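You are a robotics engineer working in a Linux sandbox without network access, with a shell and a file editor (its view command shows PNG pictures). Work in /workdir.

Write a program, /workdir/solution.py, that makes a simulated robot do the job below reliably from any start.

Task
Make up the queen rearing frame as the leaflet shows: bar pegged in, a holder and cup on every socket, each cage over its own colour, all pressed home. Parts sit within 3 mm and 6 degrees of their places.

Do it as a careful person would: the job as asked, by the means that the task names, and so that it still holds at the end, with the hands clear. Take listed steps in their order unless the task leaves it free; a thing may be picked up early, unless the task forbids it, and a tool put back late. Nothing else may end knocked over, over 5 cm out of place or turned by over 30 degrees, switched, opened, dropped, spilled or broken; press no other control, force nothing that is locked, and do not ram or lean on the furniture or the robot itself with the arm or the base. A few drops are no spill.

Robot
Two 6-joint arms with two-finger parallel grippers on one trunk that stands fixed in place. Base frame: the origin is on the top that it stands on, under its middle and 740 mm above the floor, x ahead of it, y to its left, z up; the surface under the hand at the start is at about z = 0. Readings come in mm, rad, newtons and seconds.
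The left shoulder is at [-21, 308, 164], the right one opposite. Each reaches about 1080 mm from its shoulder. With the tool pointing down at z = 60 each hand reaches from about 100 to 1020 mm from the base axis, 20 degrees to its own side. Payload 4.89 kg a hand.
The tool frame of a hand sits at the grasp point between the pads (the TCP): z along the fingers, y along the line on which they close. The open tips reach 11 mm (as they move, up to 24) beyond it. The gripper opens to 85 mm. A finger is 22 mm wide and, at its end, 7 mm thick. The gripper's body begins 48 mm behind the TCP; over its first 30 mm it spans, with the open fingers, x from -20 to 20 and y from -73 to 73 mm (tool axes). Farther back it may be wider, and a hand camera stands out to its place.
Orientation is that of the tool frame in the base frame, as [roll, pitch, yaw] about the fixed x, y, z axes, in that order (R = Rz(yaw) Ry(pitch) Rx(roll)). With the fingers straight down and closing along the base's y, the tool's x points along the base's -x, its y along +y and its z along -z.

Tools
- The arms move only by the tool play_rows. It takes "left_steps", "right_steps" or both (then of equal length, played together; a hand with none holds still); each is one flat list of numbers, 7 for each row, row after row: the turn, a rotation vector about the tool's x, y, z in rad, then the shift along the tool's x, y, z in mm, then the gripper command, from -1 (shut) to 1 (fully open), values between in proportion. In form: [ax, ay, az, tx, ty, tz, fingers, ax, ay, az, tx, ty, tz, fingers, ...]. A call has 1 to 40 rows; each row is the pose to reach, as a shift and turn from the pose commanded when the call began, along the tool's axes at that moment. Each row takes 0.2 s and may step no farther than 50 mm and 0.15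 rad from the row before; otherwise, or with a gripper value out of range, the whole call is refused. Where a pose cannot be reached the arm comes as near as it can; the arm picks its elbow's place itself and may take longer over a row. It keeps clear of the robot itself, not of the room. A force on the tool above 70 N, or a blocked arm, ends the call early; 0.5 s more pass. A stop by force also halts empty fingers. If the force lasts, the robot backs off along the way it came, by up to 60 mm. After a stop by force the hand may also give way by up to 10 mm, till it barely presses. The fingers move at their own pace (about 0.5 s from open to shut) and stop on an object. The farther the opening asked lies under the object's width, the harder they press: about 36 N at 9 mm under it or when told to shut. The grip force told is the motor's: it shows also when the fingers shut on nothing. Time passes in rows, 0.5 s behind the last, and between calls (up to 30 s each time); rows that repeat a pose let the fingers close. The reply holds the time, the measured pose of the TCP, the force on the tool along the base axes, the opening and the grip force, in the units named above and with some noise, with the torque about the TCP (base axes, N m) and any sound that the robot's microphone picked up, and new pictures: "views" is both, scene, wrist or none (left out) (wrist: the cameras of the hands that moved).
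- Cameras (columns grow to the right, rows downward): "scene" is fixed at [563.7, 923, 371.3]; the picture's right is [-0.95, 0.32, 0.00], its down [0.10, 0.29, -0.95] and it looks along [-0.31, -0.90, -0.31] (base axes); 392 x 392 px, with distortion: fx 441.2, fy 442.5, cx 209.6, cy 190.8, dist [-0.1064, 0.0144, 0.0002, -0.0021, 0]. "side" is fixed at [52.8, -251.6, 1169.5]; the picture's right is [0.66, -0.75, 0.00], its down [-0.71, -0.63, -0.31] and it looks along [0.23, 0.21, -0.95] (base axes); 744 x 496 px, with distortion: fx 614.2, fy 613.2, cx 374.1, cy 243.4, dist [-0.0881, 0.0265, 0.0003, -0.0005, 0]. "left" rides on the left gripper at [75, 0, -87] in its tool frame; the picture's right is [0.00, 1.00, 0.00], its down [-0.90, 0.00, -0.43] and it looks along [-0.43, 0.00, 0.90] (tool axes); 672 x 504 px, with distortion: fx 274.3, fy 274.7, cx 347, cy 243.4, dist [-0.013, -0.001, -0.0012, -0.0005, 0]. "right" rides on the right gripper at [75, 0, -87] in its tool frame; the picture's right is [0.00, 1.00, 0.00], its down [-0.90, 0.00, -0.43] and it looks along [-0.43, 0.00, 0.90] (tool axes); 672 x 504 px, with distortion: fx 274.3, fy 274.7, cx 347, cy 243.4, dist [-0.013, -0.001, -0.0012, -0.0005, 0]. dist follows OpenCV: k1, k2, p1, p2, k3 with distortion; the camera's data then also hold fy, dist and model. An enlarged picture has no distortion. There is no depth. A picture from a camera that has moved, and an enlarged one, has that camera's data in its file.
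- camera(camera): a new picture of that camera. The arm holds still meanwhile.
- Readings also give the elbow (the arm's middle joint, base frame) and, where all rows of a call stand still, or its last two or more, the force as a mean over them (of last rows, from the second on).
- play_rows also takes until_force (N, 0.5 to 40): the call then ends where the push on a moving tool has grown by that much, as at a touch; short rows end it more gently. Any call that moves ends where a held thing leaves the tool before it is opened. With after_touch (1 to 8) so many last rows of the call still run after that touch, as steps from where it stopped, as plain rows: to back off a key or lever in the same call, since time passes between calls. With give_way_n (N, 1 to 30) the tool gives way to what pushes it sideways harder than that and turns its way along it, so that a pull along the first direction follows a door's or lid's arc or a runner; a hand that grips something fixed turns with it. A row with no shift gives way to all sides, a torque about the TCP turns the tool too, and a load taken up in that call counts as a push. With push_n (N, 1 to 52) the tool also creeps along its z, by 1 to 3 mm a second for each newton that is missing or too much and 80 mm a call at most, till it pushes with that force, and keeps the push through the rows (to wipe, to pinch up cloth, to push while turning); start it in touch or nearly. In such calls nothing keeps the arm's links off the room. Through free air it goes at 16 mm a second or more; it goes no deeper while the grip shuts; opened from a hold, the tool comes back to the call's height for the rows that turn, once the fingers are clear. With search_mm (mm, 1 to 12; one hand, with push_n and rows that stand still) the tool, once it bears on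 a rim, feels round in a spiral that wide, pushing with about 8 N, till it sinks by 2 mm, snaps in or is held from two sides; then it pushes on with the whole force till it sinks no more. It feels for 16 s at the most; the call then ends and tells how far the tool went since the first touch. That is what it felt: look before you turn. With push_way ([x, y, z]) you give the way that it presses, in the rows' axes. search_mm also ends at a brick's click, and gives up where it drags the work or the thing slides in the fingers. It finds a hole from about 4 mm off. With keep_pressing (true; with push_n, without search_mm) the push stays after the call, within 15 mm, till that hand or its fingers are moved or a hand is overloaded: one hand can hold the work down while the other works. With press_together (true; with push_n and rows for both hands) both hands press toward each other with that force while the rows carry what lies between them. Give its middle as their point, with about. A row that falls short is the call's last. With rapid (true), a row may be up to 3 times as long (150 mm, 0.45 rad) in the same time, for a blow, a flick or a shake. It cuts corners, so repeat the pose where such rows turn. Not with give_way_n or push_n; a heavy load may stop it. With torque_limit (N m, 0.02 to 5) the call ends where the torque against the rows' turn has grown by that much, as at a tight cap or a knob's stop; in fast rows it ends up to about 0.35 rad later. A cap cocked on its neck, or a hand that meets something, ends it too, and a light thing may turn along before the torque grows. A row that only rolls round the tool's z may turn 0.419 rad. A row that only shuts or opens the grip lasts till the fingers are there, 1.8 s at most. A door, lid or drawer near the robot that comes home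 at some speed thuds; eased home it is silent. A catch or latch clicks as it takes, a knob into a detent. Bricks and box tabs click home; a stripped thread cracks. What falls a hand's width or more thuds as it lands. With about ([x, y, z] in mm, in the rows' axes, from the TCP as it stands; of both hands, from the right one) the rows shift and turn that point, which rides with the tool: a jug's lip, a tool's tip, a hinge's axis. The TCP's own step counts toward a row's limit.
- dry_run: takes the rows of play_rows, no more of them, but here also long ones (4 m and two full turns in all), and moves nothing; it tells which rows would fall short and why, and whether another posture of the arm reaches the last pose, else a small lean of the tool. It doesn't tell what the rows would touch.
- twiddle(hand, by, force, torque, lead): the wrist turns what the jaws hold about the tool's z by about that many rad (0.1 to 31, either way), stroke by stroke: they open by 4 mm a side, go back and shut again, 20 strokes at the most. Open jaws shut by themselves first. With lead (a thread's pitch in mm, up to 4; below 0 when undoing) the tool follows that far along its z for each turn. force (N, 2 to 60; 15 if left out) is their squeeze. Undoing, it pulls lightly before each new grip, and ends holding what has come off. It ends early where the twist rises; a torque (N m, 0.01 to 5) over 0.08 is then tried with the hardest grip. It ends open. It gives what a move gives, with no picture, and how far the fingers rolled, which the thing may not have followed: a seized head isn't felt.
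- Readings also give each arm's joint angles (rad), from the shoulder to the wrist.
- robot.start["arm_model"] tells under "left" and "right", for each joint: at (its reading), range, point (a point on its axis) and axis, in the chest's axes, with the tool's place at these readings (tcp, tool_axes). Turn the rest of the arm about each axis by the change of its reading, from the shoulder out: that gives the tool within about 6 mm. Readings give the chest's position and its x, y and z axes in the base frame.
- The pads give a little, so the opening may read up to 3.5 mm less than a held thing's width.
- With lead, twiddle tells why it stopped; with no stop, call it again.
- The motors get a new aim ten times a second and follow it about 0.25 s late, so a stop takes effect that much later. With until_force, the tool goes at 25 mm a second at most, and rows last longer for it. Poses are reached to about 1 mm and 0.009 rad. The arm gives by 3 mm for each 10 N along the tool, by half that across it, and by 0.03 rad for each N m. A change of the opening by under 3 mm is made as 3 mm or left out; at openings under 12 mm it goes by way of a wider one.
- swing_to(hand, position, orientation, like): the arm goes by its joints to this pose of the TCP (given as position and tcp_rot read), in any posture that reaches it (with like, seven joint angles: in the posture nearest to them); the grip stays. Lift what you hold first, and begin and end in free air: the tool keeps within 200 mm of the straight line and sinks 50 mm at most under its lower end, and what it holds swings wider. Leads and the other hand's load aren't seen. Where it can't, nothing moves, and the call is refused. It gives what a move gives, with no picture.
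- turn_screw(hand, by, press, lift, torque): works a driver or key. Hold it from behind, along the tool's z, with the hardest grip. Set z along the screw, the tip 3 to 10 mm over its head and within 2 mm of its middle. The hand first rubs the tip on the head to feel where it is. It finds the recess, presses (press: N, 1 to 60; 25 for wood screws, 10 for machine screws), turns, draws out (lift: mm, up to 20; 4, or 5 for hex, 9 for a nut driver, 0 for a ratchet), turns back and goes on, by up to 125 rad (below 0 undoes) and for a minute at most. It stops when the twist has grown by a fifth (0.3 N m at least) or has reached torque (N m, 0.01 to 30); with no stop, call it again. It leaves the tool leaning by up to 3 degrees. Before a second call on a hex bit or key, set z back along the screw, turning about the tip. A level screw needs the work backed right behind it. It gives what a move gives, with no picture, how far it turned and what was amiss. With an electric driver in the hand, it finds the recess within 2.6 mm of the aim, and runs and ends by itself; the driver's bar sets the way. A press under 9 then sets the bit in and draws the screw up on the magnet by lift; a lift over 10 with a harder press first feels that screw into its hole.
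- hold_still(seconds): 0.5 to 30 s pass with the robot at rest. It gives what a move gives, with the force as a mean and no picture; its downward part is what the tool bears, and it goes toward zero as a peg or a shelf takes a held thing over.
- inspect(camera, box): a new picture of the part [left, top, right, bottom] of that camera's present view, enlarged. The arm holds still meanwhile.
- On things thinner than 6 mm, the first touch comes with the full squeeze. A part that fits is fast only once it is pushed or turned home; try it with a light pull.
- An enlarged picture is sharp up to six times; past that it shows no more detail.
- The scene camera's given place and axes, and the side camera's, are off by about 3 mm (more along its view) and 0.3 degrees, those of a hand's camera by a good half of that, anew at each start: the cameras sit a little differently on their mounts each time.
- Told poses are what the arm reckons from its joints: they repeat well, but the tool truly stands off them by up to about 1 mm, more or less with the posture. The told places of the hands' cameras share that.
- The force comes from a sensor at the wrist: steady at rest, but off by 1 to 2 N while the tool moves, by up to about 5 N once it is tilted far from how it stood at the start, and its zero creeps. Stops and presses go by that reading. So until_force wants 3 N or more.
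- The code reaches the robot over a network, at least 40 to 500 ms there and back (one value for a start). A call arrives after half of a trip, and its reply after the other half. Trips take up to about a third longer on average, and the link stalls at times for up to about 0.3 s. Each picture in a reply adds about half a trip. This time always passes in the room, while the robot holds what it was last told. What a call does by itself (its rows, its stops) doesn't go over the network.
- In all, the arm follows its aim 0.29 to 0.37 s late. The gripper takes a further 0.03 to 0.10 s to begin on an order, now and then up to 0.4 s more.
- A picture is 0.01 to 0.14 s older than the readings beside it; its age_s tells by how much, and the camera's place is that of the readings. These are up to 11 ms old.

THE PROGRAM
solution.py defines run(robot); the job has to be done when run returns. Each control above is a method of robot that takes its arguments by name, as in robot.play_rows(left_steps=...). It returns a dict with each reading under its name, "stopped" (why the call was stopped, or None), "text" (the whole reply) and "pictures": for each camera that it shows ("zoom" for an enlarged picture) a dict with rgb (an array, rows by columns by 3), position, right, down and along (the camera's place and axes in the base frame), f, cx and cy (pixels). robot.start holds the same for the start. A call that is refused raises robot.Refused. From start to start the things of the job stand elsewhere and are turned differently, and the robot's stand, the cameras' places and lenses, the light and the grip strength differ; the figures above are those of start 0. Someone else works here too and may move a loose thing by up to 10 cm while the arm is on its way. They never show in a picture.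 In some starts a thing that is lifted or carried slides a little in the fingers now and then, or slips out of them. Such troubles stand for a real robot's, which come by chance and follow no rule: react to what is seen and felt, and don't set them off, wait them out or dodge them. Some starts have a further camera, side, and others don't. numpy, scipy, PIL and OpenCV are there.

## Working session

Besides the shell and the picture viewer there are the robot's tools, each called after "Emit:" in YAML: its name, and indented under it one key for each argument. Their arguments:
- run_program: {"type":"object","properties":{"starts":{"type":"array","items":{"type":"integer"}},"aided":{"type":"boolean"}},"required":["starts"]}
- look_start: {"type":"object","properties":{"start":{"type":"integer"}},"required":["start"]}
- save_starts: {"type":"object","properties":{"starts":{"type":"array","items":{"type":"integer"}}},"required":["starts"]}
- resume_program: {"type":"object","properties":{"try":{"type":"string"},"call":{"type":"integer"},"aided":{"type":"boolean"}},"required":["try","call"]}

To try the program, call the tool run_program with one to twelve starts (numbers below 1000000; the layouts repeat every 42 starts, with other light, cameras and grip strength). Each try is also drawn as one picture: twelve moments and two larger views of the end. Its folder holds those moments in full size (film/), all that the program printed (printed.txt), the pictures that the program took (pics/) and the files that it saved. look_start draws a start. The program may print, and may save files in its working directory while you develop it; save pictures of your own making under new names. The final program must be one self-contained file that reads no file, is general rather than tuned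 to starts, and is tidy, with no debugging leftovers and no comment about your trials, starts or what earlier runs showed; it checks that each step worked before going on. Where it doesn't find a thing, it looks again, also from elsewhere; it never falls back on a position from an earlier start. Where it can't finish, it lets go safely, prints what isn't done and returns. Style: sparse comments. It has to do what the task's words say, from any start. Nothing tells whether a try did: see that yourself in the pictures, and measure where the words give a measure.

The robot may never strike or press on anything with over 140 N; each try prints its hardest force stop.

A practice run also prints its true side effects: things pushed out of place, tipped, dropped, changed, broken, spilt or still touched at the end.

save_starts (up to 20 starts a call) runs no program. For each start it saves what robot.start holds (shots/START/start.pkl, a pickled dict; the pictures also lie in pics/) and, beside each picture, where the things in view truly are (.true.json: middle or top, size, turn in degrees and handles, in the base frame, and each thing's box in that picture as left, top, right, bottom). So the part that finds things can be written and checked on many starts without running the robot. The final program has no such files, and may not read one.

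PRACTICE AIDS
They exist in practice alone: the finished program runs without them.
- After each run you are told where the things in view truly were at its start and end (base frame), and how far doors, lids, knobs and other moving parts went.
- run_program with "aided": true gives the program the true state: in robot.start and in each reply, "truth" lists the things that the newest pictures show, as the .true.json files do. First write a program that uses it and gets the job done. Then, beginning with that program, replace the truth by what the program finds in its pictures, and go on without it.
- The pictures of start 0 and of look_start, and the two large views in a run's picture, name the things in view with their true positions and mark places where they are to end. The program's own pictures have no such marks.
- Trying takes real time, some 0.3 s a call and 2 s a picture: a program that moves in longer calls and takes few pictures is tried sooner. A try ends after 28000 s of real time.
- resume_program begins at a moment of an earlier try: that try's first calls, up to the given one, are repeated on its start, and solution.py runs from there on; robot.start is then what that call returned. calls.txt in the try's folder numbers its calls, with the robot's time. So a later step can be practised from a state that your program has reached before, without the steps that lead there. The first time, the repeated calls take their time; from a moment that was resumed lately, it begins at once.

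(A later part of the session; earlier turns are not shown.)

```bash
cd /workdir && cat src/45_scene.py src/47_closeup.py src/60_sight.py
```

```text
LENGTH = {"peg": 59.0, "holder": 21.0, "cup": 17.0, "cage": 68.0}
RADIUS = {"peg": 7.0, "holder": 8.0, "cup": 6.0, "cage": 11.8}
# What a patch of each colour may be, and the least area that it has then.
TINTS = {"blue": (["cage"], 350), "green": (["cage"], 350), "red": (["cage"], 350), "yellow": (["cage"], 350),
         "orange": (["cup", "peg"], 35), "white": (["holder", "cage"], 70)}
# Each part on a socket: the height of its lower end over the bar's underside, and how far it goes in.
STACK = ("holder", 15.2, 6.8), ("cup", 29.2, 7.0), ("cage", 15.0, 31.3)
FLIP = pose(axes=turn(np.pi * Z))
GRAZE = 0.7  # fingers may come this much nearer to the table and the mats than to other things
ARM_FOOT = (78, 0, 29), (102, 29, 190)  # its flange, and the zone that the robot keeps its hands out of
TRUNK = [drum(np.eye(4), 55, 0, 90), block(np.eye(4), (-130, -45, 30), (93, 45, 107)),
         block(pose((0, 0, 60), turn(-0.25 * Y)), (-50, -45, 0), (50, 45, 900))]


class Seat:
    """A part's place on the frame. The part comes in from the way out, and meets its mate at depth from home."""

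    def __init__(self, kind, name, T, out, depth, colour=None, needs=None):
        self.kind, self.name, self.T, self.out, self.depth = kind, name, T, out, depth
        self.colour, self.needs, self.part, self.tries = colour, needs, None, 0


def make_seats():
    """All places, in the leaflet's order."""
    bar = Seat("bar", "the bar", pose((0, 0, SLOT_FLOOR)), Z, POST_TOP - SLOT_FLOOR)
    pegs = [Seat("peg", f"the peg at the {name} end", pose((x, 41 - FRAME_HALF, HOLE_Z), axes_along(-Y, X)), -Y, 41, needs=bar)
            for name, x in (("white", -HOLE_X), ("blue", HOLE_X))]
    seats, under = [bar] + pegs, [bar] * len(SOCKETS)
    for kind, z, depth in STACK:
        under = [Seat(kind, f"the {kind} on {colour}", pose((x, 0, SLOT_FLOOR + z)), Z, depth, colour if kind == "cage" else None, below)
                 for colour, x, below in zip(COLOURS, SOCKETS, under)]
        seats += under
    return seats


class Part:
    """A loose or a fitted part. seat is None until it has been put in its place."""

    def __init__(self, kind, T, colour=None):
        self.kind, self.T, self.colour, self.shape = kind, T, colour, SHAPES[kind]
        self.seat, self.troubles = None, 0

    def __str__(self):
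        return f"{self.colour} cage" if self.colour else self.kind

    @property
    def middle(self):
        return carry(self.T, (0, 0, LENGTH.get(self.kind, 22) / 2))

    def solids(self):
        return solids_of(self.shape, self.T)

    def balls(self):
        if self.kind == "bar":
            return rod((-122, 0, 9), (122, 0, 9), 14, 15)
        return rod((0, 0, RADIUS[self.kind] / 2), (0, 0, LENGTH[self.kind] - RADIUS[self.kind] / 2), RADIUS[self.kind], 6)


class Patch:
    """A patch of colour on the table that has not been made out yet."""

    def __init__(self, tint, points):
        self.tint, self.points, self.middle, self.looks = tint, points, points.mean(0), 0

    def solids(self):
        cells = np.unique(np.rint(self.points[:, :2] / 10), axis=0) * 10
        return [drum(np.eye(4), 8, 0, 26 if self.tint in ("orange", "white") else 33, at) for at in cells]


def solids_of(shape, T):
    return [block(T, *box) for box in shape.boxes] + [drum(T, *barrel) for barrel in shape.barrels]


def ball_hull(ball):
    return ball[:3] + ball[3] * 1.1 * np.array([unit(vec(*p)) for p in itertools.product((-1, 0, 1), repeat=3) if any(p)])


class Scene:
    """What is known to stand where."""

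    def __init__(self):
        self.bench = self.frame = None
        self.parts, self.patches, self.feet, self.seats = [], [], [], make_seats()

    def move_frame(self, T):
        self.frame = T
        for seat in self.seats:
            if seat.part:
                seat.part.T = T @ seat.T

    def assembly(self, *kinds, without=None):
        """The frame with what stands on it as one shape, which has the edges of these kinds only."""
        shape = Shape(1.0)
        shape.mount(FRAME, (0, 0, 0), "frame" in kinds)
        for seat in self.seats:
            if seat.part and seat.kind != "peg" and seat is not without:
                shape.mount(seat.part.shape, seat.T[:3, 3], seat.kind in kinds)
        return shape

    def fill(self, seat, part):
        seat.part, part.seat, part.T = part, seat, self.frame @ seat.T

    def forget(self, part):
        self.parts.remove(part)
        if part.seat:
            part.seat.part = None

    def loose(self):
        return [part for part in self.parts if part.seat is None]

    def obstacles(self, without=()):
        solids = TRUNK + [block(np.eye(4), (-2000, -2000, -200), (2000, 2000, -GRAZE))]
        solids += [drum(np.eye(4), *size, foot) for foot in self.feet for size in ARM_FOOT]
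        if self.bench is None:
            return Obstacles(solids + [block(np.eye(4), (0, -800, 0), (900, 800, 90)), block(np.eye(4), (540, -400, 0), (900, 400, 240))])
        solids += solids_of(BENCH, shifted(self.bench, -GRAZE * Z)) + solids_of(BOARD, self.bench @ LEAFLET)
        solids += [drum(self.bench, radius, 0, top, (x, y)) for x, y, radius, top in FIXTURES]
        solids += [block(self.bench, (11, y - 8, 0), (17, y + 8, 12.5)) for y in PEG_RESTS]
        solids += [block(self.bench, (165, -212, 0), (330, 212, 4)), block(self.bench, (300, -212, 0), (330, 212, 240))]
        if self.frame is not None:
            solids += solids_of(FRAME, self.frame)
        return Obstacles(solids + [s for thing in self.parts + self.patches if thing not in without for s in thing.solids()])

    def level(self, point):
        """The height of the table or the mat at a point."""
        x, y, _ = np.abs(carry(inverse(self.bench), point))
        return MAT_TOP if x < MAT_HALF[0] and abs(y - MATS[0]) < MAT_HALF[1] else 0.0

    def fixed(self):
        return [(BOARD, self.bench @ LEAFLET)] + ([] if self.frame is None else [(FRAME, self.frame)])

    def ground(self, view):
        """The pixels that show the table and what is on it, and not the robot, the leaflet or the room."""
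        hulls = [h for blind in view.blinds for h in hulls_of(*blind)]
        hulls += [ball_hull(b) for b in view.robot if norm(b[:3] - view.eye) > b[3] + 25]
        if self.bench is None:
            return ~outline(view, hulls, 4)
        top = [(x, y, 0) for x in (TABLE[0][0] + 4, TABLE[1][0] - 4) for y in (TABLE[0][1] + 4, TABLE[1][1] - 4)]
        wedge = [(x, y, z) for x, z in ((157, 0), (312, 270), (335, 0)) for y in (-213, 213)]
        return outline(view, [carry(self.bench, top)]) & ~outline(view, hulls + [carry(self.bench, wedge)], 3)

    def layers(self, chart, view, z, known=()):
        """The colour layers of a picture, and the mask of its pixels that show neither the robot nor known things."""
        ground = self.ground(view)
        seen = chart.warp(view, ground.astype("f4"), z) > 0.98
        if seen.sum() < 100:
            return None, ground
        level = np.where(chart.footprint(hulls_of(BENCH, self.bench)), np.float32(0.74), np.float32(1))
        layers = tints(chart.warp(view, view.rgb, z), seen, level, chart.cell)
        return layers, ground & ~outline(view, [hull for thing in known for hull in hulls_of(*thing)], 3)

    def find_bench(self, views):
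        chart, self.bench, layers = Chart((-100, -800), (850, 800), 4.0), None, []
        for view in views:
            shade = np.log(view.rgb.mean(2, dtype="f4") + 8)
            contrast = shade - cv2.GaussianBlur(shade, (0, 0), 20 * view.f / view.eye[2])
            layers.append(chart.warp(view, contrast.clip(-0.15, 0.15), MAT_TOP))
        layer = blended(layers, [chart.weight(view, self.ground(view), MAT_TOP) for view in views])
        marks = [(0, -sign, 160 - 8 * sign, y) for y in range(-200, 201, 40) for sign in (1, -1)]
        for y, sign, side, step in itertools.product(MATS, (1, -1), (1, -1), range(-120, 121, 30)):
            marks += [(0, sign, side * (MAT_HALF[0] + 7 * sign), y + step), (0, sign, step, y + side * (MAT_HALF[1] + 7 * sign))]
        self.bench = chart.match([layer], marks, np.arange(-0.3, 0.31, 0.02))[0]
        return self.fit_bench(views)

    def fit_bench(self, views):
        slack = slack_of([10 * X, 10 * Y], [0.02 * Z])
        starts = [shifted(self.bench, by) for by in (0 * X, 4 * X, -4 * X, 4 * Y, -4 * Y)]
        T, _ = best_of(fit_edges(STUDS, T, views, slack, 4.0) for T in starts)
        self.bench, share = fit_edges(BENCH, T, views, slack, 1.0)
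        return share


class Overview:
    """The table seen from above, pieced together from several pictures."""

    CELL = 1.5

    def __init__(self, scene, views):
        self.scene, self.views, self.z = scene, views, 14.0
        self.corners = carry(scene.bench, [(*corner, 0) for corner in TABLE])[:, :2]

    def mosaic(self, cell, known=()):
        chart, sums, total = Chart(*self.corners, cell), {}, 1e-3
        for view in self.views:
            layers, mask = self.scene.layers(chart, view, self.z, known)
            if layers:
                weight = chart.weight(view, mask, self.z)
                sums, total = {name: sums.get(name, 0) + layer * weight for name, layer in layers.items()}, total + weight
        return chart, {name: layer / total for name, layer in sums.items()}

    def coarse(self):
        return self.mosaic(2.5)

    def showing(self, T, count=6):
        """The pictures that show this place best."""
        views = [view for view in self.views if view.shows(T[None, :3, 3], 20).all()]
        return sorted(views, key=lambda view: norm(view.eye - T[:3, 3]) ** 3 / view.f)[:count]

    def find_frame(self):
        chart, layers = self.coarse
        marks = [("bright", -3.0, x, y) for x in (-115, -95, 95, 115) for y in (-52, -38, 38, 52)]
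        for x in range(-130, 131, 20):
            marks += [("cream", 1.0, x, -13), ("cream", 1.0, x, 13), ("cream", -0.7, x, -36), ("cream", -0.7, x, 36)]
        guess = chart.match(layers, marks, np.arange(0, np.pi, 0.04))[0]
        views, slack = self.showing(guess), slack_of([10 * X, 10 * Y], [0.05 * Z])
        starts = [guess @ pose(by) for by in (0 * X, 6 * X, -6 * X, 5 * Y, -5 * Y)]
        T, share = best_of(fit_edges(FRAME, T, views, slack, 5.0) for T in starts)
        before = self.scene.frame
        return T @ FLIP if before is not None and T[:3, 0] @ before[:3, 0] < 0 else T, share

    def find_bar(self):
        chart, layers = self.coarse
        marks = [("cream", 1.0, x, 0) for x in (-125, -114, -66, -22, 22, 66, 118)] + [("orange", 0.5, x, 0) for x in SOCKETS]
        marks += [(colour, 2.0, x + step, 0) for colour, x in zip(COLOURS[:4], SOCKETS) for step in (-14, 14)]
        marks += [("cream", -1.0, x, y) for x in (-66, -22, 22, 66) for y in (-17, 17)]
        marks += [(colour, -2.0, x, 0) for colour, x in zip(COLOURS[:4], SOCKETS)]
        guess = chart.match(layers, marks, np.arange(0, 2 * np.pi, 0.04))[0]
        views, slack = self.showing(guess), slack_of(8 * np.eye(3), 0.1 * np.eye(3))
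        starts = [guess @ pose((x, 0, z)) for x in (-4, 0, 4) for z in (0, MAT_TOP)]
        return best_of(fit_edges(BAR, T, views, slack, 4.0) for T in starts)

    def patches(self):
        """The patches of colour that no known thing accounts for."""
        known = [(part.shape, part.T) for part in self.scene.parts] + [(FRAME, self.scene.frame)]
        chart, layers = self.mosaic(self.CELL, known)
        found, taken = [], np.zeros(chart.shape, bool)
        for tint, (_, least) in TINTS.items():
            labels, _ = ndimage.label(ndimage.binary_closing((layers[tint] > 0.4) & ~taken, iterations=2))
            for i, box in enumerate(ndimage.find_objects(labels)):
                cells = np.argwhere(labels[box] == i + 1) + (box[0].start, box[1].start)
                if len(cells) * chart.cell ** 2 > least:
                    found.append(Patch(tint, np.array([chart.place(cell, self.z) for cell in cells])))
                    taken |= ndimage.binary_dilation(labels == i + 1)
        return found
def resting_poses(kind):
    """The ways that a part may lie or stand, with its middle over the origin and its lowest point at z = 0."""
    tilts = {"peg": (90, 72), "holder": (0, 50, 70, 90, 112, 180), "cup": (0, 70, 90, 180), "cage": (0, 79, 90, 101, 180)}[kind]
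    points = np.vstack(SHAPES[kind].hulls)
    for tilt in np.radians(tilts):
        for yaw in np.linspace(0, 2 * np.pi, 36 if LENGTH[kind] > 30 else 20, endpoint=False) if np.sin(tilt) > 0.1 else [0]:
            R = turn(yaw * Z) @ turn(tilt * Y)
            yield pose(-R[:, 2] * (1, 1, 0) * LENGTH[kind] / 2 - (points @ R[2]).min() * Z, R)


def ends(kind, T):
    return carry(T, [(-132, 0, 0), (132, 0, 0)] if kind == "bar" else [(0, 0, 0), (0, 0, LENGTH[kind])])


def part_slack(kind, T, shift, angle):
    turns = [angle * T[:3, 0], angle * T[:3, 1]] + ([angle * T[:3, 2]] if kind in ("peg", "bar") else [])
    return slack_of(np.eye(3) * shift, turns)


def fit_part(kind, T, views, start=1.5, shift=(3, 3, 2), angle=0.15):
    return fit_edges(SHAPES[kind], T, views, part_slack(kind, T, shift, angle), start)


class Closeup:
    """Pictures of one spot, in which small parts are made out by their colour and their edges."""

    def __init__(self, scene, views, point, span=150, without=()):
        self.scene, self.z = scene, scene.level(point) + 9.0
        self.chart = Chart(point[:2] - span / 2, point[:2] + span / 2, 0.7)
        known = scene.fixed() + [(part.shape, part.T) for part in scene.parts if part not in without]
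        self.views, self.layers, self.open = [], [], []
        for view in views:
            layers, mask = scene.layers(self.chart, view, self.z, known)
            if layers:
                self.views.append(view)
                self.layers.append(layers)
                self.open.append(self.chart.warp(view, mask.astype("f4"), self.z) > 0.98)

    def shadow(self, view, shape, T):
        hulls = [hull - view.eye for hull in hulls_of(shape, T)]
        return self.chart.footprint([view.eye + hull * (self.z - view.eye[2]) / hull[:, 2:] for hull in hulls])

    def evidence(self, kind, tint):
        """For each picture, how much each cell speaks for such a part (1) or against it (-1)."""
        size = 7 if kind == "cage" else 3
        tint = "cream" if kind == "holder" else tint
        return [(2 * cv2.morphologyEx(layers[tint], cv2.MORPH_CLOSE, np.ones((size, size))) - 1) * shown
                for layers, shown in zip(self.layers, self.open)]

    def cover(self, kind, T, evidence):
        """The evidence inside a part's outline: its mean, and its sum in mm2 for each picture."""
        cells = np.concatenate([e[self.shadow(view, SHAPES[kind], T)] for view, e in zip(self.views, evidence)])
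        return cells.sum() / max(len(cells), 1), cells.sum() * self.chart.cell ** 2 / len(evidence)

    def guesses(self, kind, evidence, near, within):
        x, y = self.chart.offsets(near)
        allowed, guesses = np.hypot(x, y) < within, []
        centre = np.array(self.chart.shape) // 2
        for level in {self.scene.level(near + (within + 8) * step) for step in (0 * X, X, -X, Y, -Y)}:
            for rest in resting_poses(kind):
                T, score = shifted(rest, self.chart.place(centre, level)), 0
                for view, e in zip(self.views, evidence):
                    shadow = self.shadow(view, SHAPES[kind], T)
                    cells = np.vstack([np.argwhere(shadow), centre])
                    (i, j), (k, m) = cells.min(0), cells.max(0) + 1
                    anchor = int(centre[1] - j), int(centre[0] - i)
                    score = score + cv2.filter2D(e, -1, shadow[i:k, j:m].astype("f4"), anchor=anchor, borderType=cv2.BORDER_CONSTANT)
                best = np.unravel_index(np.where(allowed, score, -1e9).argmax(), score.shape)
                guesses.append((score[best], shifted(rest, self.chart.place(best, level))))
        return sorted(guesses, key=lambda guess: -guess[0])

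    def make_out(self, kind, tint, near, within):
        """The likeliest pose of such a part near this point, with the share of its edges found and its cover."""
        evidence = self.evidence(kind, tint)
        guesses, starts = self.guesses(kind, evidence, near, within), []
        for score, T in guesses:
            if score > 0.6 * guesses[0][0] > 0 and len(starts) < 10 and all(
                    norm(ends(kind, T) - ends(kind, S), axis=1).max() > 5 for S in starts):
                starts.append(T)
        fits = [(None, 0.0, 0.0, 0.0)]
        for T in starts:
            T, share = fit_part(kind, T, self.views, 2.0)
            fits.append((T, share, *self.cover(kind, T, evidence)))
        return max(fits, key=lambda fit: fit[1] * np.sqrt(max(fit[3], 0)))
SURVEY = (470, 60, 0), (330, 90, -0.45), (400, 310, -0.45), (470, 310, 0), (470, 560, 0), (400, 560, -0.45)
SURE = 0.3  # the share of a thing's edges that must be found


class Sight:
    """Looks at the table with the hands' cameras, and keeps the scene up to date."""

    def __init__(self, scene, hands):
        self.scene, self.hands, self.surveys = scene, hands, 0

    def look(self, point, slant, span, azimuth=None, distance=185.0, hands=None):
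        """A picture of the point from free air, by whichever hand gets there; None if neither does."""
        hands = hands or sorted(self.hands, key=lambda hand: norm(point[:2] - hand.foot) + 120 * hand.parked)
        for hand in (hand for hand in hands for _ in range(2)):
            T = hand.viewpoint(point, slant, azimuth, distance)
            if T is not None:
                try:
                    hand.other.park()
                    hand.travel(T)
                    return hand.view(point, span)
                except Setback as trouble:
                    log("   look failed", trouble)
        log("   no look at", point)
        return None

    def sweep(self):
        """Pictures of the whole table, from other places each time, with the hand that took each."""
        shift, yaw = vec(*((0, 0, 0), (-40, -70, -30), (-90, 50, 0))[self.surveys % 3]), (0, -1.4, 1.4)[self.surveys % 3]
        self.surveys += 1
        for hand in self.hands:
            hand.other.park()
            for x, y, lean in SURVEY:
                try:
                    place = (vec(x, y, 310) + shift) * (1, hand.side, 1)
                    hand.travel(pose(place, turn(yaw * hand.side * Z) @ turn(-lean * Y) @ DOWN), 85)
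                except Setback as trouble:
                    log("   survey pose failed", x, y, trouble)
                    continue
                height, width = hand.lens["rgb"].shape[:2]
                yield hand, hand.view()
                yield hand, hand.view(box=(0.22 * width, 0, 0.82 * width, 0.6 * height))

    def survey(self):
        """Finds the bench, the frame and every loose part."""
        scene, taken = self.scene, list(self.sweep())
        views, first = [view for _, view in taken], scene.frame is None
        if first and scene.find_bench(views[::2]) < 0.15:
            scene.bench = None
            raise Setback("the mats are not to be seen")
        overview = Overview(scene, views)
        T, share = overview.find_frame()
        log("survey: frame", T[:3, 3], share)
        if share < SURE:
            raise Setback("the frame is not to be seen")
        scene.move_frame(T)
        if first:
            try:
                for hand in sorted(self.hands, key=lambda hand: hand.parked):
                    self.calibrate(hand)
            except Setback:
                scene.frame = None
                raise
            for hand, view in taken:
                view.remount(hand.mount)
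            log("bench", scene.fit_bench(views), scene.bench[:3, 3])
        else:
            self.check_frame()
        self.take_stock(overview)

    def calibrate(self, hand):
        """Finds the camera's true place on the hand, and the frame's, from pictures of the posts."""
        scene = self.scene
        F = scene.frame if scene.frame[1, 0] * hand.side > 0 else scene.frame @ FLIP
        looks = (-1, 0, 1.57), (-1, 0.6, np.pi), (1, 0.6, 0.5), (1, 0, -1.57), (1, 0.6, -1.2), (1, 0.6, np.pi)
        views = [self.look(carry(F, (end * HOLE_X, 0, 60)), slant, 120, bearing(F[:3, 0]) + azimuth, hands=[hand])
                 for end, slant, azimuth in looks]
        views = [view for view in views if view]
        (F, mount), share = best_of(calibrate(FRAME, F, views, pose(by)) for by in (0 * X, 3 * X, -3 * X, 3 * Y, -3 * Y))
        log("calibrate", hand.name, len(views), F[:3, 3], mount[:3, 3], share)
        if share < 0.5 or len(views) < 4:
            raise Setback(f"the {hand.name} camera's pictures of the frame do not agree")
        hand.mount = mount
        for view in views:
            view.remount(mount)
        F = max(F, F @ FLIP, key=lambda T: edge_share(SLOT_EDGES, T, views))
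        log("   slots", edge_share(SLOT_EDGES, F, views), edge_share(SLOT_EDGES, F @ FLIP, views))
        scene.move_frame(pose(F[:3, 3] * (1, 1, 0), turn(bearing(F[:3, 0]) * Z)))

    def fit_frame(self, views, kinds, spread):
        """The frame's pose as these pictures show it, if it stands within about spread of where it was."""
        shape, frame = self.scene.assembly(*kinds), self.scene.frame
        slack = slack_of([spread * X, spread * Y, 0.5 * Z], [spread / 150 * Z])
        starts = [0 * X] + [spread * way for way in (X, -X, Y, -Y)] * (spread > 2)
        T, share = best_of(fit_edges(shape, frame @ pose(by), views, slack, max(spread, 1.5), frame) for by in starts)
        log("    frame", T[:3, 3] - frame[:3, 3], round(wrap(bearing(T[:3, 0]) - bearing(frame[:3, 0])) * 57.3, 2), round(share, 2))
        if share < SURE:
            raise FrameLost("the frame is not where it was")
        self.scene.move_frame(shifted(T, -T[2, 3] * Z))
        return T

    def check_frame(self):
        ends = carry(self.scene.frame, [(-HOLE_X, 0, 60), (HOLE_X, 0, 60)])
        views = [self.look(end, 0.3, 160) for end in ends]
        self.fit_frame([view for view in views if view], ["frame"], 4.0)

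    def take_stock(self, overview):
        """Makes out the things in the overview that are not known yet."""
        scene = self.scene
        if not any(part.kind == "bar" for part in scene.parts):
            T, share = overview.find_bar()
            log("bar", T[:3, 3], T[:3, 2], share)
            if share > SURE:
                scene.parts.append(Part("bar", T))
        scene.patches = overview.patches()
        while scene.patches:
            hand = min(self.hands, key=lambda hand: hand.parked)
            self.make_out(min(scene.patches, key=lambda patch: norm(patch.middle - hand.T[:3, 3]) - 2 * hand.side * patch.middle[1]))
        keep(scene)

    def make_out(self, patch):
        scene = self.scene
        views = [self.look(patch.middle, slant, 140) for slant in (0, 0.6)]
        scene.patches.remove(patch)
        closeup = Closeup(scene, [view for view in views if view], patch.middle)
        within = 12 + 0.3 * norm(patch.points - patch.middle, axis=1).max()
        kinds, least = TINTS[patch.tint]
        fits = [(kind, *closeup.make_out(kind, patch.tint, patch.middle, within)) for kind in kinds if closeup.views]
        log("  patch", patch.tint, patch.middle[:2].round(), len(patch.points), [(f[0], round(float(f[2]), 2), round(float(f[3]), 2)) for f in fits])
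        fits = [(share * np.sqrt(area), kind, T) for kind, T, share, cover, area in fits if share > SURE and cover > 0.3]
        if fits:
            _, kind, T = max(fits, key=lambda fit: fit[0])
            part = Part(kind, T, patch.tint if kind == "cage" else None)
            log("     ->", part, part.middle, T[:3, 2])
            scene.parts.append(part)
            balls = placed(T, part.balls())
            rest = patch.points[norm(patch.points[:, None, :2] - balls[:, :2], axis=2).min(1) > RADIUS[kind] + 6]
            if len(rest) * Overview.CELL ** 2 > least:
                scene.patches.append(Patch(patch.tint, rest))

    def rescan(self, point):
        """Takes stock anew round a point."""
        view = self.look(point * (1, 1, 0), 0, 340, distance=290)
        if view:
            for part in self.scene.loose():
                if view.shows(part.middle[None], 40)[0] and fit_part(part.kind, part.T, [view], shift=(1, 1, 0.5), angle=0.03)[1] < SURE:
                    log("   gone", part, part.middle)
                    self.scene.forget(part)
            self.take_stock(Overview(self.scene, [view, min(self.hands, key=lambda hand: hand.parked).view()]))

    def follow(self, hand, part, least):
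        """Corrects a loose part's pose from the hand that hovers over it. Tells whether it lies as was thought."""
        kind, before = part.kind, part.T
        view = hand.view(part.middle, LENGTH.get(kind, 220) + 35)
        slack = slack_of([2 * X, 2 * Y, 0.3 * Z], [0.08 * Z, 0.01 * X, 0.01 * Y])
        T, share = fit_edges(part.shape, before, [view], slack, 1.5)
        log("    follow", carry(T, (0, 0, 10)) - carry(before, (0, 0, 10)), round(apart(T, before)[1] * 57.3, 1), round(share, 2))
        if share < least:
            raise PartLost(part)
        part.T = T
        return apart(T, before)[0] < 3 and apart(T, before)[1] < 0.12

    def in_hand(self, hand, view):
        """Corrects the held part's pose in the fingers. Gives how far it has slid."""
        part, T, across = hand.held, hand.T @ hand.hold, hand.T[:3, 1]
        views, down = [view.behind(self.scene.assembly(), self.scene.frame)], -upward(hand.T)
        pivot = carry(inverse(hand.hold), (0, 0, tip_reach(hand.width) - 6))
        tight = slack_of([down, 0.5 * np.cross(across, down), 0.3 * across], [0.03 * across])
        S, share = fit_edges(part.shape, T, views, tight, 1.5, pivot=pivot)
        log("    in hand", carry(inverse(hand.T), carry(S, pivot)) - carry(hand.hold, pivot), round(rotvec(S @ inverse(T)) @ across * 57.3, 1), share)
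        if share < 0.62:
            starts = [turned(shifted(T, drop * down), angle * across, carry(T, pivot)) for drop in (0, 3, 6, 10) for angle in (0, 0.15, -0.15)]
            S, share = best_of([(S, share + 0.1)] + [fit_edges(part.shape, P, views, 4 * tight, 2.0, pivot=pivot) for P in starts])
            log("       wide", carry(inverse(hand.T), carry(S, pivot)) - carry(hand.hold, pivot), round(rotvec(S @ inverse(T)) @ across * 57.3, 1), share)
        if share < 0.45:
            raise Setback(f"the {part} has moved in the fingers")
        hand.hold = inverse(hand.T) @ S
        return norm(ends(part.kind, S) - ends(part.kind, T), axis=1).max()

    def frame_past(self, hand, view, kinds, spread, wide):
        """The frame's pose as it shows past the held part; a wide picture is added if asked for or needed."""
        views = [view] + ([hand.view()] if wide else [])
        try:
            return self.fit_frame([view.behind(hand.held.shape, hand.T @ hand.hold) for view in views], kinds, spread)
        except FrameLost:
            if wide:
                raise
            return self.frame_past(hand, view, kinds, spread, True)

    def stands(self, seat, view, frame):
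        """How far the seat's part stands short of home in this picture, or None if it is not seen there."""
        home, out = frame @ seat.T, frame[:3, :3] @ seat.out
        aside = axes_along(out, X + 0.3 * Y).T[:2]
        slack = slack_of([3 * out, *0.7 * aside], 0.03 * aside)
        views = [view.behind(self.scene.assembly(without=seat), frame)]
        T, share = best_of(fit_edges(SHAPES[seat.kind], shifted(home, d * out), views, slack, 1.5) for d in (0, 2.5, 5))
        off, tilt = T[:3, 3] - home[:3, 3], between(T[:3, 2], home[:3, 2])
        log("    stands", off, round(tilt * 57.3, 1), round(share, 2))
        return off @ out if share > SURE and norm(off - off @ out * out) < 2.5 and tilt < 0.12 else None
```

```bash
cd /workdir && cat src/50_hand.py src/55_plan.py
```

```text
STIFFNESS = 2.4  # N for each mm that the arm is aimed into something


class Setback(Exception):
    """A step did not work; the job looks again and goes on from what it finds."""


class FrameLost(Setback):
    pass


class PartLost(Setback):
    def __init__(self, part, why="is not where it was"):
        super().__init__(f"the {part} {why}")
        self.part = part


class Hand:
    """One arm: its readings, its moves and its camera."""

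    def __init__(self, robot, name, scene):
        self.robot, self.name, self.scene, self.other = robot, name, scene, None
        self.limb = Limb(robot.start["arm_model"][name], vec(*robot.start["chest position"]))
        self.side = self.limb.mirror[1, 1]
        self.read(robot.start)
        self.opening = self.width
        self.lens = robot.camera(camera=name)["pictures"][name]
        self.camera = inverse(self.T) @ View(self.lens).told
        self.mount = np.eye(4)
        self.held = self.hold = self.grasp = None
        self.snapped, self.barred = False, []
        self.foot = carry(self.limb.mirror, self.limb.shoulder)[:2]
        scene.feet.append(self.foot)
        self.home = self.limb.joints(pose((340, 640 * self.side, 330), DOWN))

    def call(self, control, **arguments):
        try:
            reply = getattr(self.robot, control)(**arguments)
        except self.robot.Refused as refusal:
            raise Setback(f"refused: {refusal}") from None
        self.snapped |= "snap" in str(reply.get("heard"))
        return reply

    def read(self, reply):
        get = lambda key: reply[f"{self.name}_{key}"]
        self.T = pose(get("position"), Rotation.from_euler("xyz", get("tcp_rot")).as_matrix())
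        self.q = np.array(get("joint angles"))[JOINTS]
        self.width = get("width")
        self.force = vec(*reply.get(f"{self.name}_mean force", get("force")))

    def play(self, poses, opening=None, **options):
        """Goes through the poses. Tells why the robot stopped early, if it did."""
        self.opening = self.opening if opening is None else opening
        while poses:
            n = next((i for i, T in enumerate(poses) if i == 40 or apart(self.T, T)[1] > 2.9), len(poses))
            back, fingers = inverse(self.T), np.clip(self.opening / 42.5 - 1, -1, 1)
            steps = [float(v) for T in poses[:n] for v in (*rotvec(back @ T), *(back @ T)[:3, 3], fingers)]
            reply = self.call("play_rows", **{f"{self.name}_steps": steps}, **options)
            self.read(reply)
            self.other.read(reply)
            if self.held and self.width < self.grasp.width - 2.5:
                raise Setback(f"the {self.held} is not in the fingers")
            if reply["stopped"]:
                log("      stopped:", reply["stopped"][:70], self.T[:3, 3], self.force)
                return reply["stopped"]
            if n < len(poses) and apart(self.T, poses[n - 1])[0] > 4:
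                return "it fell short"
            poses = poses[n:]
        return None

    def steps(self, goal, pace=40.0, start=None):
        start = self.T if start is None else start
        way, angle = apart(start, goal)
        n = int(max(way / pace, angle / min(0.12, pace / 150))) + 1
        return [blend(start, goal, (i + 1) / n) for i in range(n)]

    def line(self, goal, pace=40.0, **options):
        return self.play(self.steps(goal, pace) + [goal], **options)

    def approach(self, goal, pace=5.0):
        """Goes straight to a pose close to other things, and stops at a touch."""
        touched = self.line(goal, pace, until_force=7)
        for _ in range(2):
            way, angle = apart(self.T, goal)
            if way < (2 if touched else 5) and (way > 0.35 or angle > 0.004):
                self.line(goal, 5)
        if apart(self.T, goal)[0] > 2:
            log("      short", goal[:3, 3], self.T[:3, 3], self.q, self.force)
            self.bar(goal)
            raise Setback(f"the {self.name} hand {'met something' if touched else 'fell short'}")

    def rest(self, opening=None):
        self.play([self.T] * 3, opening)
        return self.force

    def nudge(self, by):
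        return self.play([shifted(self.T, by * share) for share in (0.5, 1, 1, 1)])

    def push(self, way, reach, limit, zero, step=3.0):
        """Pushes on till the tool has gone reach, bears limit N or has felt a snap, yielding sideways; then eases off.

        zero is the force in free air. Gives where the tool stood under the load, and that load.
        """
        start, stopped = self.T[:3, 3], False
        for _ in range(30):
            force, place = self.force - zero, self.T[:3, 3]
            left, load = reach - (place - start) @ way, -force @ way
            log("      push", round(left, 1), force, self.width, "SNAP" * self.snapped)
            if stopped or left < 0.3 or load > limit or self.snapped and load > 8:
                break
            on = min(step, max(1.0, (limit - load) / STIFFNESS + 0.5 + (load < 1) * step), left + 0.3 + 0.3 * max(load, 0))
            stopped = self.nudge(on * way + 0.15 * (force + load * way))
        if norm(force) > 2:
            self.nudge(0.85 * force / STIFFNESS if load > 5 else 0.2 * force)
        return place, load

    def posture(self, T):
        """The joint angles for a tool pose, or None if it is out of reach or like one that the arm has failed to reach."""
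        q = self.limb.joints(T)
        return None if q is None or any(np.abs(q - bad).max() < 0.15 for bad in self.barred) else q

    def bar(self, T):
        self.barred += [q for q in [self.limb.joints(T)] if q is not None]

    def arm_room(self, q, T, obstacles, other=None):
        """The room left round the arm and the body of the hand."""
        upper, fore, wrist = self.limb.balls(q)
        hand = placed(T, BODY_BALLS)
        outer = np.vstack([wrist + (0, 0, 0, 9), hand, placed(T, FINGER_ZONE)])
        theirs = self.other.bulk(tuple(self.other.home if other is None else other))
        return min(obstacles.room(hand), obstacles.room(np.vstack([fore, wrist])) - 15, gap(outer, upper) - 16,
                   gap(hand, fore) - 15, gap(np.vstack([upper, fore, outer]), theirs) - 15)

    @functools.lru_cache(8)
    def bulk(self, q):
        T = self.limb.tool(q)
        return np.vstack(self.limb.balls(q) + [placed(T, BODY_BALLS), placed(T, grid((0,), (-45, 45), (-40, 0), 35))])

    def travel_room(self, q, obstacles, other=None):
        T = self.limb.tool(q)
        tips = placed(T, finger_balls(round(self.opening))[::3])
        if self.held:
            tips = np.vstack([tips, placed(T @ self.hold, self.held.balls())])
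        return min(self.arm_room(q, T, obstacles, other) + 8, obstacles.room(tips), tips[:, 2].min() - 25)

    def postures(self, a, b):
        return np.linspace(a, b, 2 + int(np.abs(b - a).max() / 0.03))

    def route(self, goal, extra, clearance):
        """Postures that lead to the posture goal, clear of everything, by way of some usual and some extra stops."""
        obstacles, ends = self.scene.obstacles(without=[self.held]), [self.q, goal]
        stops = [shifted(self.limb.tool(q), rise * Z) for q in ends for rise in (50, 120, 220)]
        stops += [pose((x, y * self.side, 330), turn(yaw * Z) @ DOWN)
                  for x, y in ((450, 0), (450, 300), (400, 550)) for yaw in (-2.2, 0, 2.2)]
        nodes = ends + [q for q in map(self.posture, stops) if q is not None]
        scatter = np.random.default_rng(0).normal(0, 0.3, (extra, 6))
        nodes += [q for q in scatter + np.resize(ends, (extra, 6))
                  if self.limb.joints(self.limb.tool(q)) is not None and self.travel_room(q, obstacles, self.other.q) > clearance]
        spare = [self.travel_room(q, obstacles, self.other.q) for q in ends]

        def free(a, b):
            for q in self.postures(a, b)[2::3]:
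                need = min([clearance] + [s - 2 + 1.4 * clearance * np.abs(q - e).max() for s, e in zip(spare, ends)])
                if self.travel_room(q, obstacles, self.other.q) < need:
                    return False
            return True

        cost = lambda a, b: 0.1 + norm((a - b) * (2, 2, 1.5, 1, 1, 0.7))
        queue, reached = [(0.0, 0.0, [0])], set()
        while queue:
            _, gone, path = heapq.heappop(queue)
            here = nodes[path[-1]]
            if path[-1] in reached or len(path) > 1 and not free(nodes[path[-2]], here):
                continue
            if path[-1] == 1:
                return [nodes[i] for i in path]
            reached.add(path[-1])
            for i, q in enumerate(nodes):
                if i not in reached:
                    heapq.heappush(queue, (gone + cost(here, q) + cost(q, goal), gone + cost(here, q), path + [i]))
        return None

    def travel(self, goal, opening=None):
        """Takes the tool to a pose in free air, by a planned way."""
        q = self.limb.joints(goal)
        route = q is not None and (self.route(q, 0, 18) or self.route(q, 60, 14) or self.route(q, 120, 8))
        if not route:
            self.bar(goal)
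            raise Setback(f"no free way for the {self.name} arm")
        fine = [self.limb.tool(p) for a, b in zip(route, route[1:]) for p in self.postures(a, b)]
        poses = [self.T]
        for T, after in zip(fine, fine[1:]):
            way, angle = apart(poses[-1], after)
            if way > 45 or angle > 0.135:
                poses.append(T)
        stopped = self.play(poses[1:] + self.steps(goal, start=poses[-1]) + [goal], opening)
        way, angle = apart(self.T, goal)
        if stopped or way > 5 or angle > 0.03:
            log("      short", goal[:3, 3], q, self.T[:3, 3], self.q, len(route))
            if not stopped:
                self.bar(goal)
            raise Setback(f"the {self.name} arm did not arrive: {stopped or 'it fell short'}")

    @property
    def parked(self):
        return np.abs(self.q - self.home).max() < 0.05

    def park(self):
        if not self.parked:
            self.travel(self.limb.tool(self.home))

    def view(self, point=None, span=0.0, box=None):
        """A picture that shows span mm round the point, or the given part of the camera's field, or all of it."""
        height, width = self.lens["rgb"].shape[:2]
        if point is not None:
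            local = carry(inverse(self.T @ self.camera), point)
            half = np.clip(span / 2 * self.lens["f"] / local[2], width / 12, width / 2) * vec(1, height / width)
            middle = vec(self.lens["cx"], self.lens["cy"]) + self.lens["f"] * local[:2] / local[2]
            middle = np.clip(middle, half, (width, height) - half)
            box = np.r_[middle - half, middle + half].clip(0, (width, height) * 2)
        if box is None:
            picture = self.call("camera", camera=self.name)["pictures"][self.name]
        else:
            picture = self.call("inspect", camera=self.name, box=[float(v) for v in box])["pictures"]["zoom"]
        robot = self.limb.balls(self.q)[:2] + [self.other.bulk(tuple(self.other.q)), rod((0, 0, 20), (-100, 0, 500), 48)]
        robot = np.vstack(robot + [rod((*foot, 0), (*foot, 140), 66) for foot in self.scene.feet])
        return View(picture, self.T, self.mount, [(hand_shape(self.width), self.T)], robot)

    def viewpoint(self, point, slant, azimuth=None, distance=185.0):
        """A tool pose from which the camera has a clear sight of the point, near to the wished slant and azimuth."""
        obstacles, options = self.scene.obstacles(without=[self.held]), []
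        for a, less, lean, more in itertools.product(np.arange(-np.pi, np.pi, np.pi / 8), (0, 0.25, 0.5), (-0.2, -0.6, 0.15), (0, 45, 110)):
            off = abs(slant - less)
            R = turn(a * Z) @ turn(-(off + lean) * Y) @ DOWN
            eye = point - (distance + more) * (np.sin(off) * heading(a) - np.cos(off) * Z)
            T = pose(eye - R @ self.camera[:3, 3], R)
            q = self.posture(T)
            if q is not None:
                wish = 0 if azimuth is None else 6 * abs(wrap(a - azimuth))
                options.append((norm((q - self.q) * (1, 1, 1, 1, 1, 0.6)) + wish + 10 * less + 2 * abs(lean + 0.2) + more / 25, T, q, eye))
        round_it = point + 12 * np.array([X, -X, Y, -Y, Z])
        hidden = lambda shape, P, eye: shape.hides(carry(inverse(P), round_it), carry(inverse(P), eye)).any()
        screens = [(shape, P) for shape, P in self.scene.fixed() if not hidden(shape, P, point + 200 * Z)]
        for _, T, q, eye in sorted(options, key=lambda option: option[0]):
            if not any(hidden(shape, P, eye) for shape, P in screens) and self.travel_room(q, obstacles) > 20:
                return T
        return None
# Where the pads may take each kind: the stretch along its axis, the best point and length of contact, and its width.
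GRIPS = {"bar": (-70, 70, 0, 20, 20.0), "peg": (41, 59, 52, 12, 14.0), "holder": (6.8, 19.8, 14, 9, 16.0),
         "cup": (7, 17, 12.5, 7, 11.6), "cage": (0, 66, 48, 18, 23.5)}
PITCHES = np.radians([0, 15, 30, 38, 45, 52, 60, 75, 90, 105, 120, 135, 150, 165, 180])
ALL_ROUND = np.linspace(-np.pi, np.pi, 24, endpoint=False)
LEEWAY = 3.5  # how far each finger opens to let go


class Grasp:
    """A tool pose at a part, the part's pose in the tool, its width there and how far the fingers open beforehand."""

    def __init__(self, T, part_pose, width, opening, cost, short, cramped):
        self.T, self.hold, self.width, self.opening = T, inverse(T) @ part_pose, width, opening
        self.cost, self.short, self.up = cost, short, -T[:3, 2] if cramped else upward(T)


def upward(T):
    """The steepest way up that keeps a part between the fingers."""
    return unit(Z - T[:3, 1] * T[2, 1])


def spins(kind):
    return {"bar": [0], "peg": ALL_ROUND[::6]}.get(kind, ALL_ROUND)


def grip_axes(part, for_moving):
    """Poses whose z is a line that the pads can take, with the fingers closing along y: (pose, grip, cost)."""
    T, grip = part.T, GRIPS[part.kind]
    if part.kind == "bar":
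        return [(T @ pose((0, 0, 6), axes_along(X, -Y)), grip, 0)]
    if part.kind == "peg":
        grips = [(grip, 0)] + [((8, 38, 30, 14, 6.0), 3)] * for_moving
        return [(T @ pose(axes=turn(spin * Z)), grip, cost) for spin in spins("peg") for grip, cost in grips]
    A = pose(T[:3, 3], axes_along(T[:3, 2], np.cross(T[:3, 2], Z)))
    if abs(T[2, 2]) > 0.8:
        return [(A @ pose(axes=turn(spin * Z)), grip, 0) for spin in ALL_ROUND]
    ways = [(A @ pose(axes=turn(roll * Z)), grip, 6 * abs(roll)) for roll in (0, -0.17, 0.17, -0.35, 0.35)]
    if for_moving:
        reach = RADIUS[part.kind] * 0.45
        ways.append((A @ pose((0, 0, LENGTH[part.kind] / 2), axes_along(-Y, Z)), (-reach, reach, 0, 2 * reach, LENGTH[part.kind]), 1.5))
    return ways


@functools.lru_cache(None)
def tip_places(grip, pitch):
    """Places of the fingertips at which the pads hold the line well, and the cost of each."""
    low, high, best, enough, _ = grip
    ahead, across = vec(-np.sin(pitch), 0, -np.cos(pitch)), vec(np.cos(pitch), 0, -np.sin(pitch))
    along = np.arange(max(low - 8, best - 50), min(high + 12, best + 50), max(1.5, (high - low) / 16))
    tips = np.array([(x, 0, z) for x in np.arange(-10, 9, 1.0) for z in along])
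    line = np.arange(low + 0.25, high, 0.5)
    offsets = line[:, None] * Z - tips[:, None]
    depth, aside = -offsets @ ahead, np.abs(offsets @ across)
    held = (depth > 0.7) & (depth < 28) & (aside < 10.3)
    count = held.sum(1).clip(1)
    contact, middle, aside = count / 2, (held * line).sum(1) / count, (held * aside).sum(1) / count
    cost = 10 * (1 - contact / enough).clip(0) + 3 * np.abs(middle - best) / (high - low) * (1 + 3 * (low < -50)) + 0.05 * aside
    cost += 0.5 * (5 - (held * depth).max(1)).clip(0) + 0.05 * ((held * depth).max(1) - 14).clip(0)
    keep = contact >= 0.55 * enough
    return tips[keep], cost[keep]


def tightness(room):
    return np.where(room < 0.7, np.inf, 2.5 * (2.2 - room).clip(0))


def finger_sweep(width, opening):
    return np.vstack([finger_balls(opening), finger_balls(width)[finger_balls(width)[:, 2] > tip_reach(width) - 8]])


class Planner:
    """Finds ways to take a part and to bring it to its seat, or else to a free place on the table."""

    def __init__(self, scene, part):
        self.scene, self.part, self.obstacles = scene, part, scene.obstacles(without=[part])
        self.assembly, self.picks = scene.assembly(), {}

    def finger_cost(self, T, width, opening, shifts):
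        balls = placed(T, finger_sweep(width, opening))
        tips = balls[finger_sweep(width, opening)[:, 2] > tip_reach(width) - 8][::3]
        cost = tightness(self.obstacles.rooms(tips, shifts, 2.5))
        free = np.isfinite(cost)
        if free.any():
            cost[free] = tightness(self.obstacles.rooms(balls, shifts[free], 2.5))
        return cost

    def seat_cost(self, seat, hold, width, shifts):
        """What the fingers' room at the seat costs for each shift of the hold, and how far short of home they must stop."""
        home, out = self.scene.frame @ seat.T, self.scene.frame[:3, :3] @ seat.out
        costs, shorts = [], []
        for spin, short in itertools.product(ALL_ROUND[::6] if seat.kind != "bar" else [0], (0, 2.0) if seat.kind in ("holder", "cup") else [0]):
            P = shifted(home @ pose(axes=turn(spin * Z)), short * out)
            if (P @ hold)[2, 2] < -0.3:
                costs.append(self.finger_cost(P @ hold, width, width + 2 * LEEWAY, shifts @ P[:3, :3].T) + short)
                shorts.append(short)
        return (np.min(costs, 0), np.take(shorts, np.argmin(costs, 0))) if costs else (np.full(len(shifts), np.inf),) * 2

    def grasps(self, seat=None):
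        """The grasps for which the fingers have room, best first. With a seat, they must have room there too."""
        found, at_seat = [], {}
        cramped = min(norm(self.part.middle[:2] - foot) for foot in self.scene.feet) < 165
        for (A, grip, extra), pitch in itertools.product(grip_axes(self.part, seat is None), PITCHES):
            width = grip[-1]
            T = A @ pose(axes=axes_along((-np.sin(pitch), 0, -np.cos(pitch)) * np.ones(3), Y)) @ pose(-tip_reach(width) * Z)
            tips, costs = tip_places(grip, pitch)
            tilt, shifts, shorts = between(T[:3, 2], -Z), tips @ A[:3, :3].T, np.zeros(len(tips))
            if tilt > 1.1 or not len(tips):
                continue
            spun = A if between(A[:3, 2], self.part.T[:3, 2]) < 0.1 else self.part.T
            if seat:
                if pitch not in at_seat:
                    at_seat[pitch] = self.seat_cost(seat, inverse(spun) @ T, width, shifts @ spun[:3, :3])
                costs, shorts = costs + at_seat[pitch][0], at_seat[pitch][1]
            usable = np.flatnonzero(np.isfinite(costs))
            for margin, toll in ((4.5, 0), (3.0, 0.8), (1.8, 2.5)) if len(usable) else ():
                total = costs[usable] + self.finger_cost(T, width, width + 2 * margin, shifts[usable])
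                i = usable[total.argmin()]
                if np.isfinite(total.min()):
                    cost = total.min() + toll + extra + 1.2 * tilt ** 2
                    found += [Grasp(shifted(T, shifts[i]) @ side, spun, width, width + 2 * margin, cost, shorts[i], cramped)
                              for side in (np.eye(4), FLIP)]
                    if total.min() < costs.min() + 0.8:
                        break
        return sorted(found, key=lambda grasp: grasp.cost)

    def arm_cost(self, hand, poses):
        """What it costs a hand to reach these poses, one after the other."""
        qs = [hand.posture(T) for T in poses]
        if any(q is None for q in qs) or np.ptp(qs, axis=0).max() > 1.5:
            return np.inf
        room = min(hand.arm_room(q, T, self.obstacles) for q, T in zip(qs, poses))
        return np.inf if room < 2 else 0.25 * max(12 - room, 0) + 0.5 * max(abs(qs[0][5]) - 2.4, 0) + 2 * max(abs(qs[0][4] - np.pi / 2) - 0.7, 0)

    def pick_cost(self, hand, grasp):
        if (hand, grasp) not in self.picks:
            cost = self.arm_cost(hand, [grasp.T, shifted(grasp.T, 75 * grasp.up)])
            self.picks[hand, grasp] = cost + norm(grasp.T[:2, 3] - hand.foot) / 600
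        return self.picks[hand, grasp]

    def placing(self, hand, hold, width, goal, out=Z, depth=0.0):
        """The best tool pose that brings the held part to a goal, spun about its axis as need be, and its cost."""
        best, back = (np.inf, None), inverse(self.scene.frame)
        tools = [goal @ pose(axes=turn(spin * Z)) @ inverse(hold) for spin in spins(self.part.kind)]
        for T in sorted(tools, key=lambda T: T[2, 2]):
            cost, entry, q = 1.2 * between(T[:3, 2], -Z) ** 2, shifted(T, (depth + 5) * out), hand.posture(T)
            if T[2, 2] > -0.3 or q is None or cost > best[0]:
                continue
            cost += 0.1 * norm(q - hand.home) + self.finger_cost(T, width, width + 2 * LEEWAY, np.outer((0, depth / 2, depth), out)).max()
            cost += 2 * self.assembly.hides(carry(back, [goal[:3, 3] + (depth + 1) * out]), carry(back @ entry, hand.camera[:3, 3]))[0]
            if cost < best[0]:
                best = min(best, (cost + self.arm_cost(hand, [T, entry, shifted(entry, 45 * Z)]), T), key=lambda option: option[0])
        return best

    def seating(self, hand, hold, grasp, seat):
        out = self.scene.frame[:3, :3] @ seat.out
        return self.placing(hand, hold, grasp.width, shifted(self.scene.frame @ seat.T, grasp.short * out), out, seat.depth - grasp.short)

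    def pressing(self, hand, top):
        """A tool pose with the shut fingertips on this point."""
        tools = [pose(top + tip_reach(0) * Z, turn(yaw * Z) @ DOWN) for yaw in ALL_ROUND]
        tools = sorted((T for T in tools if hand.posture(T) is not None), key=lambda T: norm(hand.posture(T) - hand.q))
        for T in tools:
            if self.obstacles.room(placed(T, finger_balls(0))) > 2 and self.arm_cost(hand, [T, shifted(T, 40 * Z)]) < 1:
                return T
        return None

    def cheapest(self, hands, grasps, delivery):
        """The least cost of picking and delivering, with the hand and the grasp for that."""
        least, best, known = np.inf, (None, None), {}
        for grasp, hand in itertools.product(grasps, hands):
            if grasp.cost + 1.2 > least:
                break
            cost, key = grasp.cost + self.pick_cost(hand, grasp), (hand, *np.round(grasp.hold[:3, 2:], 1).flat)
            if cost < least:
                if key not in known:
                    known[key] = delivery(hand, grasp)[0]
                if cost + known[key] < least:
                    least, best = cost + known[key], (hand, grasp)
        return least, *best

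    def direct(self, hands, seat):
        """The cost, hand and grasp of bringing the part straight to its seat."""
        return self.cheapest(hands, self.grasps(seat), lambda hand, grasp: self.seating(hand, grasp.hold, grasp, seat))

    def free_spots(self):
        """A few level places with room round them, best first."""
        scene, found = self.scene, []
        spots = [carry(scene.bench, (x, y, 0)) for x in range(-180, 121, 20) for y in range(-460, 461, 20)]
        spots = [p * (1, 1, 0) + scene.level(p) * Z for p in spots if all(scene.level(p + 35 * d) == scene.level(p) for d in (X, -X, Y, -Y))]
        spots.sort(key=lambda p: 0.3 * norm(p - self.part.middle) + abs(min(norm(p[:2] - foot) for foot in scene.feet) - 440) + 2 * max(250 - p[0], 0))
        for radius, p in itertools.product((110, 60), spots):
            if all(norm(p - other) > 90 for other in found) and self.obstacles.room(np.array([[*p + (radius + 1) * Z, radius]])) > 0.9:
                found.append(p)
        return found[:4]

    def staging(self, hands, seat):
        """The cost, hand, grasp and goal of moving the part to a free place from where it is easier to take to its seat."""
        kind, grasps, before, best = self.part.kind, self.grasps(), self.part.T, (np.inf, None, None, None)
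        for spot in self.free_spots() if grasps and kind != "bar" else ():
            homeward = bearing(min((foot - spot[:2] for foot in self.scene.feet), key=norm))
            ways = [heading(homeward + off * np.pi / 4) for off in (0, 1, -1, 4, 3, -3, 2, -2)]
            goals = [pose(spot + RADIUS[kind] * Z - LENGTH[kind] / 2 * way, axes_along(way, np.cross(Z, way))) for way in ways]
            for goal in [pose(spot)] * (kind == "cup") + goals:
                cost, hand, grasp = self.cheapest(hands, grasps, lambda hand, grasp: self.placing(hand, grasp.hold, grasp.width, goal))
                if cost + 3 < best[0]:
                    self.part.T = goal
                    onward = min(Planner(self.scene, self.part).direct(hands, seat)[0], 30)
                    self.part.T = before
                    best = min(best, (cost + onward, hand, grasp, goal), key=lambda plan: plan[0])
                    if onward < 7:
                        return best
        return best
```

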